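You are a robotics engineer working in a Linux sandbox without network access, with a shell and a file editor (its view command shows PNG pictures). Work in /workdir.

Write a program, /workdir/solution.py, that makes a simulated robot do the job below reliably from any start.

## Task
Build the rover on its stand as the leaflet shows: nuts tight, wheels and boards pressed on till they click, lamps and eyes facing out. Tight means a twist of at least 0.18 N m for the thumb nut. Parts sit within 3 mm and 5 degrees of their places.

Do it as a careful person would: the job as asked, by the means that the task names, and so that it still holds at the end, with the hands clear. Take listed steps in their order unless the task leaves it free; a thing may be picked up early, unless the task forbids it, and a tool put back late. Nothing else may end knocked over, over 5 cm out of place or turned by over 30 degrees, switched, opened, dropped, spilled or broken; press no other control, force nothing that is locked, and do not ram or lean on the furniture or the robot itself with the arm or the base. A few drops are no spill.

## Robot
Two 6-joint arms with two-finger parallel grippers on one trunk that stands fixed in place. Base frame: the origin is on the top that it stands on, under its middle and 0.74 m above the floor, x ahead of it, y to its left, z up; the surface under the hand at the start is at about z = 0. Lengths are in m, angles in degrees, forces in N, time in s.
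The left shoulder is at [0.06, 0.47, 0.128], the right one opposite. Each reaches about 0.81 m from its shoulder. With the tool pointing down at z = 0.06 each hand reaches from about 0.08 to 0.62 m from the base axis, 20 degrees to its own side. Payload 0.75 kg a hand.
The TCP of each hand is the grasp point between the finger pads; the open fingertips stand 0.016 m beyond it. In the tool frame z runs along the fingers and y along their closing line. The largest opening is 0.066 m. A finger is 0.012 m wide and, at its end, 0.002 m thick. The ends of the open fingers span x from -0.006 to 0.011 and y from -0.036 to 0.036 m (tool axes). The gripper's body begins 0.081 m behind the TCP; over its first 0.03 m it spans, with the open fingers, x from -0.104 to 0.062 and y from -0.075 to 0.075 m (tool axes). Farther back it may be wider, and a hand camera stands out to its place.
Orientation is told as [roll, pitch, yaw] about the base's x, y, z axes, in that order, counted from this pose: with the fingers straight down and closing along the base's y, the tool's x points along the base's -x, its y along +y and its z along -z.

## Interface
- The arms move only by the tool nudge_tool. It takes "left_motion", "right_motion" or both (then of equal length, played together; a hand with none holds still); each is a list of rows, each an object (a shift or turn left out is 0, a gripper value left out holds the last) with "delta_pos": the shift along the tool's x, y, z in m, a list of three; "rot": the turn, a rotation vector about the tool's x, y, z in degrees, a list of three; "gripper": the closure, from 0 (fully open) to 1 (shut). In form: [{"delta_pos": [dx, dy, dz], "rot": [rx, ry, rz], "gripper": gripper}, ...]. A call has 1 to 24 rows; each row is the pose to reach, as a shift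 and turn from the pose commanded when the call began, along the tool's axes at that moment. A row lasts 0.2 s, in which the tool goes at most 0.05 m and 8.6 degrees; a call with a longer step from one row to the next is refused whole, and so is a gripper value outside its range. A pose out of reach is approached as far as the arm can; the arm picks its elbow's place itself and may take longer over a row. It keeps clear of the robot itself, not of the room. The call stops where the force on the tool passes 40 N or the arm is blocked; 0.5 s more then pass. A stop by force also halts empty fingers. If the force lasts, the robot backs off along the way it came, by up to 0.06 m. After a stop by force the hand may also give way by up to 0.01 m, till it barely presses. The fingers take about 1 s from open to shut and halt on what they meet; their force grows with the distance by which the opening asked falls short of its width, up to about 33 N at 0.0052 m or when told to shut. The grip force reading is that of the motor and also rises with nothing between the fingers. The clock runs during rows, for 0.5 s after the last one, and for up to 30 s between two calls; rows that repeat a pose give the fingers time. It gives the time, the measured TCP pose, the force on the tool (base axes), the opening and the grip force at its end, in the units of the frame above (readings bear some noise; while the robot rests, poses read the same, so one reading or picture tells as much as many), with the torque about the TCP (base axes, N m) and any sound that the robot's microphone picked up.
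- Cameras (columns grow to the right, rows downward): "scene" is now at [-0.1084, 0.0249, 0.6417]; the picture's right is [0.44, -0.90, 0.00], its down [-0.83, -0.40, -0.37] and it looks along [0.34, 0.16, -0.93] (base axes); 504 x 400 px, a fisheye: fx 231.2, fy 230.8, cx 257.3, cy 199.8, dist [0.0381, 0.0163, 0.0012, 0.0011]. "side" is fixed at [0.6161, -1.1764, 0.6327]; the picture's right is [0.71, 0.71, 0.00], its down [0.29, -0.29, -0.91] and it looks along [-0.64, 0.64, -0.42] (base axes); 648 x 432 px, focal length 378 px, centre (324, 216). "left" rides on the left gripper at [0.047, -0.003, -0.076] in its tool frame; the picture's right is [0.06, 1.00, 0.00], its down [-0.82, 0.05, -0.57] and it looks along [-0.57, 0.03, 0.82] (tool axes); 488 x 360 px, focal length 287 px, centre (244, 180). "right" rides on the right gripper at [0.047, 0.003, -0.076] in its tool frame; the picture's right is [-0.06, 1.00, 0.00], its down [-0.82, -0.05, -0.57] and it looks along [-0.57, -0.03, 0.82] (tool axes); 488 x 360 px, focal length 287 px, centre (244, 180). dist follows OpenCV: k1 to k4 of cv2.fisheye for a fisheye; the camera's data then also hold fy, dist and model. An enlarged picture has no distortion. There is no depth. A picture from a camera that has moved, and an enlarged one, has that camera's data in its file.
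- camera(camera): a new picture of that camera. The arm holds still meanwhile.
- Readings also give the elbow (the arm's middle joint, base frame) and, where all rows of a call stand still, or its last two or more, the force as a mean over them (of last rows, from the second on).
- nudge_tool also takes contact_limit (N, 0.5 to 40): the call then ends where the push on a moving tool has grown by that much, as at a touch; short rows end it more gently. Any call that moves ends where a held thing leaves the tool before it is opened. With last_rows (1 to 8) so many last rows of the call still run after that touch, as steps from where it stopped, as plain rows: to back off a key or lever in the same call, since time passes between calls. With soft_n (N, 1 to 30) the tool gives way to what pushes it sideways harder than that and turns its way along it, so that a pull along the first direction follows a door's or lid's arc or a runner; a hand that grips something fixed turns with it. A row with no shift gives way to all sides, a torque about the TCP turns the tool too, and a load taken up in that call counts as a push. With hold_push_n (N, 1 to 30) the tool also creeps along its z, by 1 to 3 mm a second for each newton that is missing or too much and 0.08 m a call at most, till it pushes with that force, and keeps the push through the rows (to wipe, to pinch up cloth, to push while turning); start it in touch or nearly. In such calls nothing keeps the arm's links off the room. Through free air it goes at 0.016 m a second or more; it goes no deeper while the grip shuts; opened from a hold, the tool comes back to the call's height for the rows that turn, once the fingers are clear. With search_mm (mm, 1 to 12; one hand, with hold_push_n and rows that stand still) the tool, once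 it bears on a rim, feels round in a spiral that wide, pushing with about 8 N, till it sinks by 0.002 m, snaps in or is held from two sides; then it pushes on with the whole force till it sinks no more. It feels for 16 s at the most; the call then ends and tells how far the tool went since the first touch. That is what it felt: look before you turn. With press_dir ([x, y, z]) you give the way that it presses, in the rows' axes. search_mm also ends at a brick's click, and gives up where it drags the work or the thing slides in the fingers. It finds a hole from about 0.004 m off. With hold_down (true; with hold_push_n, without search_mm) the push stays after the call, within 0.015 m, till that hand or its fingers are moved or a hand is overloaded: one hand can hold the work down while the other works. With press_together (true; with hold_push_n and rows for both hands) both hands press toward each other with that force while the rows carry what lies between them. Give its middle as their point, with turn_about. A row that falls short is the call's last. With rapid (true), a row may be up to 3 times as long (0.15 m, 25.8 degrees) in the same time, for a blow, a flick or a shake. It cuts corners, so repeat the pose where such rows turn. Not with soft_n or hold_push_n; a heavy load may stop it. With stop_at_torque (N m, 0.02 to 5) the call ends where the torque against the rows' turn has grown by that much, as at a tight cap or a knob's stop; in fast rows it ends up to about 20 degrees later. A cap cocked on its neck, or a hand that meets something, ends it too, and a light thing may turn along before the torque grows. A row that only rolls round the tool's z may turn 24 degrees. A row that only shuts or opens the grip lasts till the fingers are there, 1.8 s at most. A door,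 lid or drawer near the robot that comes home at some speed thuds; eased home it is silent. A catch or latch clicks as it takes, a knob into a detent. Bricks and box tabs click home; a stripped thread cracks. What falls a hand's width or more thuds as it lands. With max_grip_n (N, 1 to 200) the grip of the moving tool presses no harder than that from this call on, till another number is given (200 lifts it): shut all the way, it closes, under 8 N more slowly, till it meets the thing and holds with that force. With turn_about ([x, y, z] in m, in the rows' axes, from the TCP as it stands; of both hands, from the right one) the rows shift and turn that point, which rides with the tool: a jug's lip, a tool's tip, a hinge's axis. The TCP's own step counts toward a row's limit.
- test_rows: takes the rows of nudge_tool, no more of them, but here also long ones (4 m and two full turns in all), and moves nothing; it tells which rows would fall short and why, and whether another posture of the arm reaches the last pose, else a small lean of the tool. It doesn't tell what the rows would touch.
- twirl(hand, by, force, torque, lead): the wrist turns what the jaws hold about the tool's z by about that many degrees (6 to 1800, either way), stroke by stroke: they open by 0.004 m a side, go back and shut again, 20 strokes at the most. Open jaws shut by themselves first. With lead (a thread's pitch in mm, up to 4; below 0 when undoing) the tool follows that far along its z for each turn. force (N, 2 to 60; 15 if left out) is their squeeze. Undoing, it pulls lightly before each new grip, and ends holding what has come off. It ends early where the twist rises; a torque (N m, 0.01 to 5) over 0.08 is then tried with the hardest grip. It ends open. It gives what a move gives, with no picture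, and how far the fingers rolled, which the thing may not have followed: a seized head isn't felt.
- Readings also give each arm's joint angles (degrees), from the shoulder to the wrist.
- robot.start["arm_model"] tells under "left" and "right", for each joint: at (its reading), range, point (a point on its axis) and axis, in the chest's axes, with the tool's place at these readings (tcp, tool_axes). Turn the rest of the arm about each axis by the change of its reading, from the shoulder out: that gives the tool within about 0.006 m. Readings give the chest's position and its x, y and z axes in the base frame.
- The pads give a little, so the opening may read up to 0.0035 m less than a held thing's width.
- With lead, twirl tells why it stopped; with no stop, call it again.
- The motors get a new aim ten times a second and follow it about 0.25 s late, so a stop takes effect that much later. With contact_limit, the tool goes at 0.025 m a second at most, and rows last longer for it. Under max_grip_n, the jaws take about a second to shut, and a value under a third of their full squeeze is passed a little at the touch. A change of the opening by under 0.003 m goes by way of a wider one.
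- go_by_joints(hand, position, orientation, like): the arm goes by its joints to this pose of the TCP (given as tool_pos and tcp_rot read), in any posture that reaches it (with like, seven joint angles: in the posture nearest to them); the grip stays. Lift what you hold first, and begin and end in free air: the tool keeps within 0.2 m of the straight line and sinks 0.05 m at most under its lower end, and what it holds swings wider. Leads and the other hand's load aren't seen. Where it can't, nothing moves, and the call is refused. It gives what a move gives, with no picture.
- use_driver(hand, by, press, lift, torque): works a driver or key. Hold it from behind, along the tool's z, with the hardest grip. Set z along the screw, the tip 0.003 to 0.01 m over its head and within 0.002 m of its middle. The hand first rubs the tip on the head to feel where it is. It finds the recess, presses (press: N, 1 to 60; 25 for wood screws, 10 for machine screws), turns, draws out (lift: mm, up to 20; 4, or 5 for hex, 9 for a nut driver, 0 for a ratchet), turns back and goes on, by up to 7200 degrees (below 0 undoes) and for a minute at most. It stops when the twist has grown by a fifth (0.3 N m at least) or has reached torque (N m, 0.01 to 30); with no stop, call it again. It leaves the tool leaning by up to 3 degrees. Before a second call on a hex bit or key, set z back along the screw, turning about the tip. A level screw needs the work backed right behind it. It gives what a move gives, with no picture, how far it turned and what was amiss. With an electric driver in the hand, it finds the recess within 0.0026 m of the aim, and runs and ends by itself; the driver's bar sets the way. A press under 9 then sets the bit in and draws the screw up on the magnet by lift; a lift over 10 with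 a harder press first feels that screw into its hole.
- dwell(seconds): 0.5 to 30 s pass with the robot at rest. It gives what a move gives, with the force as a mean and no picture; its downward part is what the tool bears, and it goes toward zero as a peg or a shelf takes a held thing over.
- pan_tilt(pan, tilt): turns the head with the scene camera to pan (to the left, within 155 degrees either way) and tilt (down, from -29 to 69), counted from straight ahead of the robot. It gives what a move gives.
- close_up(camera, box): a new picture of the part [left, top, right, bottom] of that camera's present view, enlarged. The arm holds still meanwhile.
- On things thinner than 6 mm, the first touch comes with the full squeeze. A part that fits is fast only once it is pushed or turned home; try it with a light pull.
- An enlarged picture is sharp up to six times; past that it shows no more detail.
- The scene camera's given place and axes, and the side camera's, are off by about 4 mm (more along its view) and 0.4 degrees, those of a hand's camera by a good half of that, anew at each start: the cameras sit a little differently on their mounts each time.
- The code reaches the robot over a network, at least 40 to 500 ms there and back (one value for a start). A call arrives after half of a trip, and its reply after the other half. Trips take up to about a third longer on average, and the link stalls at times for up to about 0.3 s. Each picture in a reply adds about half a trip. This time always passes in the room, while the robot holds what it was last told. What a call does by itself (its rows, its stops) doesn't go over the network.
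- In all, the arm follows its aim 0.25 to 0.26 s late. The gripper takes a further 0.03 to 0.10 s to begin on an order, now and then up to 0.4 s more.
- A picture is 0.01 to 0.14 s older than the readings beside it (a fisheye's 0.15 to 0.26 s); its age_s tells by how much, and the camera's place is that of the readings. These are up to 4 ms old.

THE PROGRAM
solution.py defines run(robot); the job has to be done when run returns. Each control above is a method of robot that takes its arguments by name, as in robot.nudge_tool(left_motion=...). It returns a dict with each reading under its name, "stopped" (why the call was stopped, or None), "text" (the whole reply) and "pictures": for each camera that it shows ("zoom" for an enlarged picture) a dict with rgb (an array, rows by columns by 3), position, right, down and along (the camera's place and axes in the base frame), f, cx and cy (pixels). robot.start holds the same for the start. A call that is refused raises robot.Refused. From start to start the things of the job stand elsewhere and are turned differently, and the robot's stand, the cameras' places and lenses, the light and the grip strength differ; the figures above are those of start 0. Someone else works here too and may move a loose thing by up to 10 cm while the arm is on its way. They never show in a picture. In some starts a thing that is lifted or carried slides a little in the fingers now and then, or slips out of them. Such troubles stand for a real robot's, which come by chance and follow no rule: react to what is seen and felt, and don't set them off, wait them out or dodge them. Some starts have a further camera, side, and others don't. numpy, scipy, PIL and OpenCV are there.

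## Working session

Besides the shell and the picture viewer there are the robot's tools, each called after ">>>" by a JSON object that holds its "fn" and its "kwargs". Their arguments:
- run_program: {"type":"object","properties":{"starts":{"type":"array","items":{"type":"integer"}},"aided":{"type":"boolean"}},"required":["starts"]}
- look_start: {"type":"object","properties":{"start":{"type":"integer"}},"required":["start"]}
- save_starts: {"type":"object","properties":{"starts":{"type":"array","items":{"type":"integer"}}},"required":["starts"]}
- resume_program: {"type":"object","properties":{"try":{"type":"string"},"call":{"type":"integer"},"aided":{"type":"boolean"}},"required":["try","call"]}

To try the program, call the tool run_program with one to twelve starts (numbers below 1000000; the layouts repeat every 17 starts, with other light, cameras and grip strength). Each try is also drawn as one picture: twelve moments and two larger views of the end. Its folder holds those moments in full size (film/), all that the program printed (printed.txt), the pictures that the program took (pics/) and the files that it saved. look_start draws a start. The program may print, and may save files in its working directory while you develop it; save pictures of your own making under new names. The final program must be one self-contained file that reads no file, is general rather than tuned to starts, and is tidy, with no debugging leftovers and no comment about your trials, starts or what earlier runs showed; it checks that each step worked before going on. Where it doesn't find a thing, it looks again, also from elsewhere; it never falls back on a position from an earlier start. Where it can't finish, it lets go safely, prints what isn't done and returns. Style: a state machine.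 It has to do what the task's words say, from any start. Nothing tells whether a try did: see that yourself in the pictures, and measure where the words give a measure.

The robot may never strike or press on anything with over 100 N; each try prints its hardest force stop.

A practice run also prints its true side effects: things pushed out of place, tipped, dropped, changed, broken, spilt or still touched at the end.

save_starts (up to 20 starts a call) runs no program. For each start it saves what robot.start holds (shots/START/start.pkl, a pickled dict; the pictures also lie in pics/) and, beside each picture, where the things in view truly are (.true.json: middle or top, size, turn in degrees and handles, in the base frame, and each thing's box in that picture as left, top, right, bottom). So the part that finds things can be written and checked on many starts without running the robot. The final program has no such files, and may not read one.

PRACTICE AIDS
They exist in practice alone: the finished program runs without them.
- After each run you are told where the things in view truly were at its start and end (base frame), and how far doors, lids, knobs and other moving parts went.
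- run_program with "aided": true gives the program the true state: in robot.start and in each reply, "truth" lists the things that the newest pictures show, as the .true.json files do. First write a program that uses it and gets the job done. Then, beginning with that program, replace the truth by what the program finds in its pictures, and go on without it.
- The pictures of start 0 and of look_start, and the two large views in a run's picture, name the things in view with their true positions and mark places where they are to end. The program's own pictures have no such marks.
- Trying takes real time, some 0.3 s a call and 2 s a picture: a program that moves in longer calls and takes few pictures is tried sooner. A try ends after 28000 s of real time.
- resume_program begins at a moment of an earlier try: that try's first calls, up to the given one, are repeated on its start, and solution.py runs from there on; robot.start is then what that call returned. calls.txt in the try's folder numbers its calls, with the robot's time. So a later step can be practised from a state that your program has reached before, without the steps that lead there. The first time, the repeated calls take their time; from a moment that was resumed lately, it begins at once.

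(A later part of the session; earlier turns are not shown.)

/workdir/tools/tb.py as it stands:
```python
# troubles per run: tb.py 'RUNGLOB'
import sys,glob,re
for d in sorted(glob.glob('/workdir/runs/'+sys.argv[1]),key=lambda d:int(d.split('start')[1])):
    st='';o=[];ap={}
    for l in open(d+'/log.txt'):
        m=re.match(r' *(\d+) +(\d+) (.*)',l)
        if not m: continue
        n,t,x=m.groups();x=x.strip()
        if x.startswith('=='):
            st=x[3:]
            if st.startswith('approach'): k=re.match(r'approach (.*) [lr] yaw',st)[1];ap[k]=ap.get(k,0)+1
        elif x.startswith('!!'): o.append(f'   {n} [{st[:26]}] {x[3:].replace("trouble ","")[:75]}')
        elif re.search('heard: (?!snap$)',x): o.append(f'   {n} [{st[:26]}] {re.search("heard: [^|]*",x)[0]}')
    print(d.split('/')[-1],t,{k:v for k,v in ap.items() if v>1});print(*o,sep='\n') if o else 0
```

```bash
cd /workdir; wc -l src/*; python3 tools/tb.py '032_start*' | head -150
```

```text
    83 src/a_geometry.py
   185 src/b_shapes.py
   154 src/c_kit.py
   205 src/d_vision.py
   405 src/e_arm.py
   397 src/f_bench.py
    75 src/g_leaflet.py
   136 src/h_planner.py
   526 src/i_job.py
  2166 total
032_start40 1105 {'battery': 6, 'rear spacer': 5, 'right motor': 2, 'range finder': 2, 'chassis': 2}
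   35 [bring battery] Stopped test drop
   73 [approach battery l yaw -90] PartLost it is not where it was
   234 [approach battery l yaw 1>-] Stopped stopped in row 19 (left hand): the force on the tool passed its lim
   312 [bring rear spacer] heard: thud 
   313 [bring rear spacer] Stopped test drop
   362 [take rear spacer] Stopped stopped in row 4 (left hand): the held thing left the tool; the com
   541 [bring right motor] Stopped test drop
   629 [bring range finder] Stopped test drop
   719 [bring chassis] Stopped test drop
032_start41 1055 {'front nut': 6}
   35 [bring battery] Stopped test drop
   77 [search battery] SiteLost the hand does not see what it should
   124 [search battery] PartLost it is not found
   163 [search battery] PartLost it is not found
   204 [search battery] PartLost it is not found
   243 [search battery] PartLost it is not found
   284 [search battery] PartLost it is not found
   287 [choose battery] SKIPPED battery
   294 [approach front nut l yaw -] PartLost it is not where it was
   317 [take front nut] Stopped stopped in row 7 (left hand): the force on the tool passed its limi
   348 [bring front nut] Stopped test drop
   391 [take front nut] Stopped stopped in row 5 (left hand): the force on the tool passed its limi
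   422 [take front nut] Stopped stopped in row 5 (left hand): the force on the tool passed its limi
   444 [approach front nut l yaw 2] PartLost it is not where it was
   447 [retreat front nut] Stopped out of reach
   450 [retreat front nut] Stopped out of reach
   453 [retreat front nut] Stopped out of reach
   456 [retreat front nut] Stopped out of reach
   459 [retreat front nut] Stopped out of reach
   462 [retreat front nut] Stopped out of reach
   465 [retreat front nut] Stopped out of reach
   468 [retreat front nut] Stopped out of reach
   471 [retreat front nut] Stopped out of reach
   474 [retreat front nut] Stopped out of reach
032_start42 1073 {'battery': 4, 'computer': 2, 'right light bar': 2, 'front spacer': 3, 'chassis': 7}
   35 [bring battery] Stopped test drop
   95 [take battery] SiteLost the hand does not see what it should
   234 [bring computer] heard: thud
   235 [bring computer] Stopped test drop
   319 [bring right light bar] Stopped test drop
   411 [bring front spacer] Stopped test drop
   537 [bring chassis] Stopped test drop
   609 [inspect chassis] Trouble it sits askew
   659 [inspect chassis] Trouble it sits askew
   707 [inspect chassis] Trouble it sits askew
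   755 [inspect chassis] Trouble it sits askew
   802 [inspect chassis] Trouble it sits askew
   851 [inspect chassis] Trouble it sits askew
   854 [choose chassis] SKIPPED chassis
032_start43 968 {'battery': 5, 'rear nut': 7, 'green board': 2, 'left light bar': 2, 'deck': 2}
   35 [bring battery] Stopped test drop
   79 [take battery] SiteLost the hand does not see what it should
   226 [approach rear nut l yaw 4>] PartLost it is not where it was
   262 [take rear nut] SiteLost the hand does not see what it should
   294 [bring rear nut] Stopped test drop
   370 [approach rear nut l yaw 4>] PartLost it is not where it was
   390 [approach rear nut l yaw 4>] PartLost it is not where it was
   474 [bring green board] Stopped test drop
   552 [bring left light bar] Stopped test drop
   630 [bring deck] heard: thud
   631 [bring deck] Stopped test drop
   650 [search deck] SiteLost the hand does not see what it should
032_start44 822 {'battery': 2, 'left motor': 2, 'purple board': 4, 'right wheel': 2, 'chassis': 2}
   35 [bring battery] Stopped test drop
   123 [bring left motor] heard: thud
   124 [bring left motor] Stopped test drop
   203 [bring purple board] heard: thud
   204 [bring purple board] Stopped test drop
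   387 [bring right wheel] Stopped test drop
   467 [bring chassis] Stopped test drop
032_start45 1050 {'battery': 4, 'front spacer': 2, 'range finder': 4, 'computer': 2, 'deck': 2}
   21 [acquaint battery] SiteLost the hand does not see what it should
   52 [bring battery] Stopped test drop
   371 [bring front spacer] heard: thud
   372 [bring front spacer] Stopped test drop
   483 [bring range finder] heard: thud
   484 [bring range finder] Stopped test drop
   1302 [bring computer] heard: thud
   1303 [bring computer] Stopped test drop
   1380 [bring deck] heard: thud
   1381 [bring deck] Stopped test drop
032_start46 1341 {'rear spacer': 3, 'green board': 6, 'right light bar': 2, 'left wheel': 4, 'chassis': 2}
   35 [bring rear spacer] Stopped test drop
   169 [bring green board] Stopped test drop
   224 [take green board] SiteLost the hand does not see what it should
   362 [insert green board] Stopped stopped in row 6 (right hand): the force on the tool passed its lim
   433 [insert green board] SiteLost the hand does not see what it should
   473 [choose green board] SKIPPED green board
   509 [bring right light bar] heard: thud 
   510 [bring right light bar] Stopped test drop
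   604 [approach left wheel r yaw ] PartLost it is not where it was
   757 [bring left wheel] Stopped test drop
   908 [bring chassis] Stopped test drop
032_start47 930 {'front nut': 2, 'blue board': 2, 'left light bar': 2, 'right motor': 2, 'deck': 2}
   34 [bring front nut] heard: thud
   35 [bring front nut] Stopped test drop
   103 [insert front nut] Trouble it is not seen in the fingers
   177 [insert front nut] Trouble it does not go in
   254 [insert front nut] SiteLost the hand does not see what it should
   336 [insert front nut] Trouble it does not go in
   408 [insert front nut] Trouble it does not go in
   454 [choose front nut] SKIPPED front nut
   479 [bring blue board] heard: thud
   480 [bring blue board] Stopped test drop
   558 [bring left light bar] Stopped test drop
   636 [bring right motor] heard: thud
   637 [bring right motor] Stopped test drop
   720 [bring deck] heard: thud
   721 [bring deck] Stopped test drop
032_start48 1391 {'battery': 2, 'purple board': 2, 'range finder': 4, 'left motor': 2, 'rear nut': 6}
   35 [bring battery] heard: thud
   36 [bring battery] Stopped test drop
   123 [bring purple board] heard: thud
   124 [bring purple board] Stopped test drop
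   210 [bring range finder] Stopped test drop
   390 [bring left motor] Stopped test drop
   469 [bring rear nut] heard: thud
   470 [bring rear nut] Stopped test drop
   911 [insert rear nut] Trouble it does not go in
   1103 [inspect rear nut] Trouble it sits askew
   1147 [inspect rear nut] Trouble it sits askew
   1192 [inspect rear nut] Trouble it sits askew
   1195 [choose rear nut] SKIPPED rear nut
032_start49 680 {'computer': 3, 'right wheel': 3, 'right light bar': 2, 'green board': 2, 'rear spacer': 3}
   35 [bring computer] Stopped test drop
   101 [inspect computer] Trouble it sits askew
   158 [bring right wheel] Stopped test drop
   288 [bring right light bar] Stopped test drop
   378 [bring green board] heard: thud
   379 [bring green board] Stopped test drop
   467 [bring rear spacer] Stopped test drop
```

```bash
cd /workdir; cat src/i_job.py
```

```text
# ---------------------------------------------------------------- the job

class SiteLost(Trouble):
    """The hand's camera does not show the tray or the stand where it was."""


class PartLost(Trouble):
    """The part is not where it was."""


class Job:
    """The state machine. Each state does one thing, checks it, and names the next state."""

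    MOST_SETBACKS = 9  # for one step
    NUT_OPENING = 34.0
    NUT_RISE = 6.2  # how high a nut rests on the start of its thread, whose pitch is 1 mm
    NUT_TORQUE = 0.29  # N m

    def __init__(self, robot):
        self.link = Link(robot)
        self.arms = [Arm(self.link, 'left'), Arm(self.link, 'right')]
        self.bench = Bench(self.link, self.arms)
        self.todo, self.reviewed = list(LEAFLET), False
        self.arm, self.plan, self.origin, self.held = self.arms[1], None, None, None
        self.trouble, self.setbacks, self.failed = None, 0, []
        self.lost, self.searches = False, 0
        self.clicked, self.went_home, self.open_latches, self.turned = False, False, 0, 0.0
        self.state = 'survey'

    def run(self):
        while self.state:
            try:
                self.state = getattr(self, self.state)()
            except Trouble as trouble:
                self.trouble, self.setbacks = trouble, self.setbacks + 1
                self.lost = self.lost or isinstance(trouble, PartLost)
                if self.setbacks > self.MOST_SETBACKS + 6:
                    self.state = 'report'
                elif self.state != 'survey':
                    self.state = 'retreat'

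    # States: finding the way

    def survey(self):
        """Clear the head's view, and find the trays and the stand."""
        self.link.call('pan_tilt', pan=(0, 15, -15)[self.setbacks % 3], tilt=68)
        for arm in self.arms:
            arm.reset_aim()
            arm.travel(shift(x=-15 * (self.setbacks % 3)) @ arm.home, 150, Arm.OPEN)
            if not self.bench.locate_camera(arm):
                raise Trouble('the fingers are not seen')
        if not self.bench.survey():
            raise Trouble('the kit is not found')
        self.setbacks = 0
        return 'choose'

    def choose(self):
        """Pick the arm and the grip for the next part."""
        self.plan = None
        if self.setbacks > self.MOST_SETBACKS or (self.reviewed and not self.todo):
            return 'finish'
        if not self.todo:
            return 'review'
        if self.lost:
            return 'search'
        bench, step, plan = self.bench, self.todo[0], None
        if self.arm is self.nearest_arm():
            plan = Planner(bench, step, [self.arm], self.failed).direct()
        if not plan:
            self.park()
            plan = Planner(bench, step, self.arms, self.failed).plan()
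        if not plan:
            self.failed = []
            raise PartLost('no grip reaches it')
        self.arm = plan.arm
        if self.unknown_sites():
            return 'acquaint'
        self.plan, self.part.local = plan, self.part.local @ plan.like
        return 'approach'

    def acquaint(self):
        """Let an arm learn where its hand truly is over a tray or the stand."""
        arm, site = self.arm, self.unknown_sites()[0]
        arm.work_at(site)
        if site is self.bench.stand:
            self.go(site.pose @ shift(-25, 0, max(125, self.bench.top(site) + 50)))
            self.look()
            self.go(site.pose @ shift(-25, 0, self.bench.top(site) + 20))
        else:
            self.go(shift(150, np.sign(site.pose[1, 3]) * 235, 140))
        self.look()
        arm.known.add(site)
        return 'choose'

    # States: moving a part

    def approach(self):
        """Bring the open hand over the part, and see that it is there."""
        part = self.part
        self.arm.work_at(self.bench.site_of(part))
        self.go(part.pose @ self.plan.hold @ shift(z=42), Arm.OPEN)
        if self.bench.locate_part(self.look(part), part, UNMOVED if self.is_engaged() else RESTING) < 0.4:
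            raise PartLost('it is not where it was')
        return 'take'

    def take(self):
        """Close the fingers on the part, see how it sits in them, and lift it."""
        arm, part, plan = self.arm, self.part, self.plan
        rise = shift(z=min(carry(inv(plan.hold), part.shape.box())[:, 2].max(), 20) + 5)
        arm.move(part.pose @ plan.hold @ rise, opening=self.widest_opening())
        self.bench.locate_part(self.look(), part, UNMOVED)
        goal = part.pose @ plan.hold
        arm.settle(goal @ rise, 1.2, 4)
        arm.move(goal, 4)
        for _ in range(2):
            arm.settle(goal, 1.2, 1.0, tries=3)
            if (inv(goal) @ arm.hand.pose)[2, 3] > 3.5:
                raise PartLost('the fingers meet something')
        arm.grip(0, max_grip_n=200)
        if not self.grips():
            raise PartLost(f'the fingers closed to {arm.opening:.1f} mm')
        self.origin, engaged = part.pose, self.is_engaged()
        views = self.look(part)
        slip = untwist(inv(arm.hand.pose) @ part.pose @ plan.hold)
        part.pose = arm.hand.pose @ twist(slip * [1, 0, 1, 0, 1, 0]) @ inv(plan.hold)
        arm.pads.local = shift(z=3)
        part.attach(arm.pads)
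        self.bench.locate_part(views, part, GRIPPED)
        self.held = arm.pads.local
        if engaged:
            return plan.step.finish
        self.turned = 0.0
        arm.move(shift(z=16) @ arm.hand.pose, 3)
        return 'bring'

    def bring(self):
        """Carry the part to where both it and its seat are in sight, with a look before going down."""
        self.arm.work_at(self.bench.site_of(self.base))
        aside = shift(-25, 30) if self.part.shape.size > LARGE else shift()
        goal = shift(z=30 if self.is_sideways() else 18) @ self.hand_at(self.plan.step.entry + 5) @ aside
        above = self.bench.top(self.arm.site) + self.bench.hang(self.arm, goal) - goal[2, 3]
        if above > 0:
            self.go(shift(z=above + 10) @ goal)
            self.look()
        self.go(goal)
        self.check_hold()
        return 'insert'

    def insert(self):
        """Feel the part into its lead-in."""
        entry = self.plan.step.entry
        for attempt in range(5):
            self.arm.move(self.hand_at(entry + 5), 6)
            self.check_hold()
            self.arm.settle(self.hand_at(entry + 2), 0.7, 2, self.way())
            for radius in 0, 1.8 + 0.5 * attempt:
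                self.push(max(entry - 5.5, -0.4), radius)
                if self.clicked or self.short() < entry - 2.5:
                    return self.plan.step.finish
        raise Trouble('it does not go in')

    def lower(self):
        """Set the part all the way down, bit by bit; where it sticks, lift it a little and line it up again."""
        for radius in 0, 0.8, 1.5:
            if self.short() < 1.2:
                break
            if radius:
                self.arm.settle(self.hand_at(min(self.short() + 3, self.plan.step.entry - 1.5)), 0.5, 1, self.way(), 3)
            for short in np.linspace(self.short(), -2, 2 + int(self.short() / 14))[1:]:
                self.push(short, radius)
                if self.short() > short + 5:
                    break
        if self.short() > 12:
            raise Trouble('it sticks')
        return 'release'

    def press(self):
        """Press the part on, ever harder, till it clicks; with no click, try it with a light pull."""
        for beyond, radius in product(self.plan.step.presses, (0, 1.2)):
            if not self.clicked:
                self.push(-beyond, radius)
        if not self.clicked:
            self.push(5)
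            if self.short() > 2.5 and 'pop' not in self.link.sounds:
                raise Trouble('it does not click')
            self.push(-1)
        return 'release'

    def squeeze(self):
        """Press a part again that may have popped off its latch."""
        for beyond, radius in (self.plan.step.presses[0], 0), (1.5 * self.plan.step.presses[0], 1.2):
            if 'snap' not in self.link.sounds:
                self.push(-beyond, radius)
        return 'release'

    def release(self):
        """Open the fingers and draw them clear."""
        rest = dot((self.seat() @ self.plan.hold - self.arm.hand.pose)[:3, 3], self.way())
        self.went_home = self.plan.step.finish != 'lower' or max(rest, self.short()) < 2
        self.let_go(self.plan.width + Planner.LEAVING_GAP)
        self.back_off()
        return 'inspect'

    def inspect(self):
        """See that the part stayed in its place."""
        part, step = self.part, self.todo[0]
        part.pose = self.seat()
        views = self.study(self.seat() @ self.plan.hold @ shift(z=42))
        if self.bench.locate_part(views, part, SEATED if self.went_home else PERCHED) < 0.33:
            raise PartLost('it is not in its place')
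        if self.bench.label(part, views) < 0:
            raise PartLost('it lies the wrong way up')
        if not self.is_final():
            self.setbacks += 1
            return 'choose'
        if not self.bench.is_home(step):
            raise Trouble('it sits askew')
        if step.finish != 'lower':
            part.pose = self.seat()
        self.tick_off()
        return 'choose'

    # States: a nut

    def screw(self):
        """Run the nut most of the way down with wide, light strokes."""
        arm = self.arm
        if not self.turned:
            self.push(self.NUT_RISE - 3)
        self.let_go(self.NUT_OPENING)
        middle = float(np.clip(arm.wrist(arm.joints), -80, 80))
        self.straddle(middle, TCP_TO_HAND[0, 3], 10)
        first, last = arm.farthest_roll(90), arm.farthest_roll(-90)
        while self.turned + first - last < 360 * (self.NUT_RISE - 0.6):
            arm.roll(first, self.NUT_OPENING)
            arm.roll(last, 0, max_grip_n=10)
            self.count_turn(first - last)
            if arm.twist() > 0.1:
                break
            self.straddle(middle, TCP_TO_HAND[0, 3], 10)
        return 'tighten'

    def tighten(self):
        """Turn the nut from flat to flat with a hard grip till the wrist feels enough torque."""
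        arm = self.arm
        middle = float(np.clip(arm.wrist(arm.posture(self.seat() @ self.plan.hold)), -148, 148))
        for _ in range(20):
            self.straddle(middle, 0.8, 5.5)
            arm.roll(middle + 22.5, self.NUT_OPENING)
            arm.grip(0, max_grip_n=200)
            for wrist in middle + np.arange(17.5, -23, -5):
                arm.roll(wrist, 0)
                self.count_turn(5)
                if arm.twist() > self.NUT_TORQUE:
                    return 'release'
            arm.relax()
        raise PartLost('it does not get tight')

    # States: setbacks and the end

    def retreat(self):
        """Get clear after a trouble. If the site may have moved, look at it from the head."""
        arm, trouble = self.arm, self.trouble
        arm.reset_aim()
        if self.plan:
            self.failed.append(self.plan)
        if self.is_carrying() and not self.grips():
            self.part.attach(self.bench.site_near(self.part.middle))
            self.part.pose = shift(z=TRAY_FLOOR - self.part.corners[:, 2].min()) @ self.part.pose
            self.lost = True
        elif self.is_carrying() and self.bench.is_entered(self.todo[0]):
            self.let_go(self.plan.width + Planner.LEAVING_GAP)
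        if not self.is_carrying():
            self.plan = None
            arm.grip(min(Arm.OPEN, arm.opening + 6))
            self.back_off()
        elif norm((self.seat() - self.part.pose)[:3, 3]) < self.plan.step.entry + 2:
            arm.move(self.hand_at(self.plan.step.entry + 5), 3)
        if isinstance(trouble, (SiteLost, Stopped)) and arm.site:
            self.park()
            self.bench.refind(arm.site)
        if not self.is_carrying():
            return 'choose'
        self.lost = False
        if self.is_final() and (not isinstance(trouble, SiteLost) or self.setbacks > 2):
            self.plan = replace(self.plan, step=Planner(self.bench, self.todo[0]).setting_down(self.origin))
        return 'bring' if self.setbacks <= self.MOST_SETBACKS + 2 else 'finish'

    def search(self):
        """Look for a lost part from the head, nearby at first and then all over the bench.
        A hand then looks at the likeliest places, and where the part was last."""
        bench, part, last = self.bench, self.part, self.part.pose
        self.park()
        self.searches += 1
        if self.searches % 2:
            centre, radius, views = np.r_[part.middle[:2], 10], 130, bench.overview([part.middle])[0]
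        else:
            centre, radius, views = np.r_[160, 0, 10], 480, bench.overview()[0]
        places = [pose for _, pose in bench.candidates(part, views, centre, radius, 2, last)[:3]]
        tried = [(0.45, last)]
        try:
            for place in *places, last:
                if tried[-1][0] < 0.62:
                    tried.append((self.look_near(place, last), part.pose))
        finally:
            share, part.pose = max(tried, key=itemgetter(0))
            part.attach(bench.site_near(part.middle))
        if share <= 0.45:
            raise PartLost('it is not found')
        self.lost, self.searches = False, 0
        return 'choose'

    def review(self):
        """Look the deck over from two sides. A part that is not seen in its place is done again."""
        bench = self.bench
        self.arm.work_at(bench.stand)
        self.reviewed = True
        fit = Fit(self.study(self.vantage(bench.named['green board'])), bench.parts, bench.scene, {bench.stand: FLAT * 0.1}, (4,))
        for step in LEAFLET:
            share, seen = fit.match([bench.named[step.part]])
            if bench.named[step.base].rides_on(bench.named['deck']) and seen > 40 and share < 0.25:
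                self.todo.append(step)
        return 'choose'

    def finish(self):
        """Set down what the hand still holds, and park it."""
        if self.is_carrying():
            with suppress(Stopped):
                self.arm.move(shift(z=-self.part.corners[:, 2].min()) @ self.arm.hand.pose, 4, contact_limit=8)
            self.let_go(self.plan.width + Planner.LEAVING_GAP)
            self.back_off()
        self.park()
        return 'report'

    def report(self):
        if self.todo:
            print(f'Stopped at the {self.todo[0].part}: {self.trouble}.')
            print('Not done:', ', '.join(step.part for step in self.todo))
        else:
            print('The rover is built.')

    # What the states ask

    @property
    def part(self):
        return self.bench.named[self.todo[0].part]

    @property
    def base(self):
        return self.bench.named[self.plan.step.base]

    def seat(self):
        return self.bench.seat(self.plan.step)

    def way(self):
        return self.bench.way(self.plan.step)

    def short(self):
        return self.bench.short(self.plan.step)

    def hand_at(self, short):
        """Where the hand is when the part in it is this far from home."""
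        return shift(*-short * self.way()) @ self.seat() @ inv(self.part.pose) @ self.arm.hand.pose

    def is_final(self):
        return self.plan.step is self.todo[0]

    def is_engaged(self):
        """Whether the part is on its latch or thread, from which it must not be pulled."""
        return self.todo[0].finish != 'lower' and self.bench.is_entered(self.todo[0])

    def is_sideways(self):
        return self.way()[2] > -0.5

    def is_carrying(self):
        return bool(self.todo) and self.part.rides_on(self.arm.hand)

    def grips(self):
        """Whether the fingers stand as far apart as the part is wide, less what the pads give."""
        return abs(self.arm.opening + 1.2 - self.plan.width) < 3

    def unlatched(self):
        """How many latches are open, going by the clicks and pops."""
        sounds = self.link.sounds
        return self.open_latches + (self.todo[0].finish == 'press') + sounds.count('pop') - sounds.count('snap')

    def nearest_arm(self):
        return min(self.arms, key=lambda arm: arm.distance(self.part.pose))

    def unknown_sites(self):
        return [site for site in (self.bench.site_of(self.part), self.bench.stand) if site not in self.arm.known]

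    def widest_opening(self):
        """How far the fingers may open round the part."""
        hand = self.part.pose @ self.plan.hold
        openings = np.minimum(Arm.OPEN, self.plan.width + np.linspace(Planner.TAKING_GAP, Planner.LEAVING_GAP, 4))
        return next((opening for opening in openings if self.bench.room(self.arm, hand, opening, self.part) > 2), openings[-1])

    def vantage(self, part):
        """A pose from which the hand sees a part from above."""
        above = shift(*part.middle[:2], max(part.corners[:, 2].max() + 40, self.bench.top(self.arm.site) + 15))
        return self.first_free([above @ turn(z=angle) @ shift(x=-back * part.shape.size)
                                for angle, back in product((0, 45, -45, 90, -90, 135, -135), (0.25, 0.1))], above)

    def first_free(self, poses, otherwise):
        """The first of the poses to which the open hand can go."""
        arm = self.arm
        return next((pose for pose in map(arm.leaned, poses)
                     if arm.reaches(pose) and self.bench.room(arm, pose, Arm.OPEN) > 4 and arm.clears_body(pose)), otherwise)

    # What the states do

    def park(self):
        if not self.arm.is_parked():
            self.go(self.arm.home)
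            self.arm.reset_aim()

    def go(self, goal, opening=None):
        arm = self.arm
        if norm((goal - arm.hand.pose)[:2, 3]) < 6 and norm(untwist(inv(goal) @ arm.hand.pose)[3:]) < 5:
            arm.move(arm.leaned(goal), opening=opening)
        else:
            arm.travel(goal, self.bench.travel_height(arm, goal), opening)

    def look(self, part=None, touching=False):
        """Take pictures from the hand, and correct from them where it is. While the hand is
        touching, the rover may rock, and a push from the side may slide the stand.
        After setbacks, a poor view has to do."""
        bench = self.bench
        views = bench.views(self.arm, part)
        if touching and (self.is_sideways() or self.plan.step.finish == 'screw'):
            bench.locate(views, bench.group(bench.stand), bench.stand, FLAT * 1.5, slide=10)
        if bench.locate_hand(self.arm, views, self.part if self.todo else None) < (0.25 if touching or self.setbacks > 1 else 0.5):
            raise SiteLost('the hand does not see what it should')
        return views

    def study(self, pose):
        """Look from a pose and from beside it, which tells heights too."""
        raised = shift(z=max(0, self.bench.top(self.arm.site) + 10 - pose[2, 3])) @ pose
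        sides = sorted((raised @ shift(y=y) for y in (45, -45)), key=lambda side: -min(self.arm.span(side), 170))
        views = []
        for place in pose, self.first_free(sides, shift(z=20) @ raised):
            self.go(place, Arm.OPEN)
            views += [view.fixed() for view in self.look(self.part if self.todo else None)]
        return views

    def look_near(self, place, last):
        """Look how the lost part, last seen at `last`, may lie near a place. Gives the share of its edges that are met."""
        bench, part = self.bench, self.part
        part.pose = place
        if self.arm is not self.nearest_arm():
            self.park()
            self.arm = self.nearest_arm()
        self.arm.work_at(bench.site_near(part.middle))
        part.attach(self.arm.site)
        views = self.study(self.vantage(part))
        part.pose = bench.candidates(part, views, part.middle, 25, part.shape.size / 50, last)[0][1]
        return bench.locate_part(views, part, UNMOVED)

    def check_hold(self, touching=False):
        """Measure how the part sits in the fingers."""
        part, pads = self.part, self.arm.pads
        if not self.grips():
            raise PartLost('it has left the fingers')
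        pads.local = self.held
        share = self.bench.locate_part(self.look(part, touching), part, CARRIED if self.is_final() else CARRIED[:1])
        if np.abs(untwist(inv(self.held) @ pads.local)).max() > 1.4:
            self.held = pads.local
        if share < 0.25 and self.is_final():
            raise Trouble('it is not seen in the fingers')

    def push(self, short, radius=0.0):
        """Aim the part this far short of home and see where it got to. With a radius, it first
        circles under a light load."""
        arm, heard = self.arm, len(self.link.sounds)
        if radius:
            arm.wiggle(self.hand_at(max(short, self.short() - 3)), self.way(), radius)
        arm.move(self.hand_at(short), np.clip(abs(self.short() - short) / 8, 1.5, 4), free=False)
        arm.relax()
        self.check_hold(touching=True)
        self.clicked = 'snap' in self.link.sounds[heard:] and self.short() < 3.5

    def let_go(self, opening):
        self.arm.relax()
        self.part.attach(self.base)
        self.arm.grip(min(Arm.OPEN, opening))

    def back_off(self):
        self.arm.move(self.arm.leaned(self.arm.hand.pose @ shift(z=25)), 4)

    def straddle(self, wrist, ahead, height):
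        """Set the open fingertips round the nut, at a height over the deck, its axis `ahead` of their middle."""
        arm = self.arm
        arm.roll(wrist, self.NUT_OPENING)
        self.look(touching=True)
        goal = shift(*self.seat()[:3, 3]) @ turn(z=heading(arm.hand.pose)) @ shift(-ahead, 0, height)
        if norm((goal - arm.hand.pose)[:3, 3]) > 1.2:
            arm.settle(goal, 0.8, 0.7, tries=8)
            arm.relax()

    def count_turn(self, angle):
        if not self.grips():
            raise PartLost('it is not on its post')
        self.turned += angle
        self.part.pose = self.seat() @ shift(z=max(0, self.NUT_RISE - self.turned / 360))

    def tick_off(self):
        """Close a step. While a latch has popped, the wheels or the boards are pressed again, up and down the stack."""
        sounds, unlatched, step = self.link.sounds, self.unlatched(), self.todo.pop(0)
        self.setbacks, self.failed = 0, []
        self.open_latches = max(0, unlatched) if 'pop' in sounds or step.finish == 'squeeze' else 0
        sounds.clear()
        if not self.open_latches:
            self.todo = [other for other in self.todo if other.finish != 'squeeze']
        elif step.finish != 'squeeze':
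            pressed = [other for other in LEAFLET if other.finish == 'press' and other not in self.todo]
            pressed = [other for other in pressed if other.way[2] == pressed[-1].way[2]]
            self.todo[:0] = [replace(other, finish='squeeze') for other in pressed + pressed[-2::-1]]
        elif not self.todo or self.todo[0].finish != 'squeeze':
            self.open_latches = 0


def run(robot):
    Job(robot).run()
```

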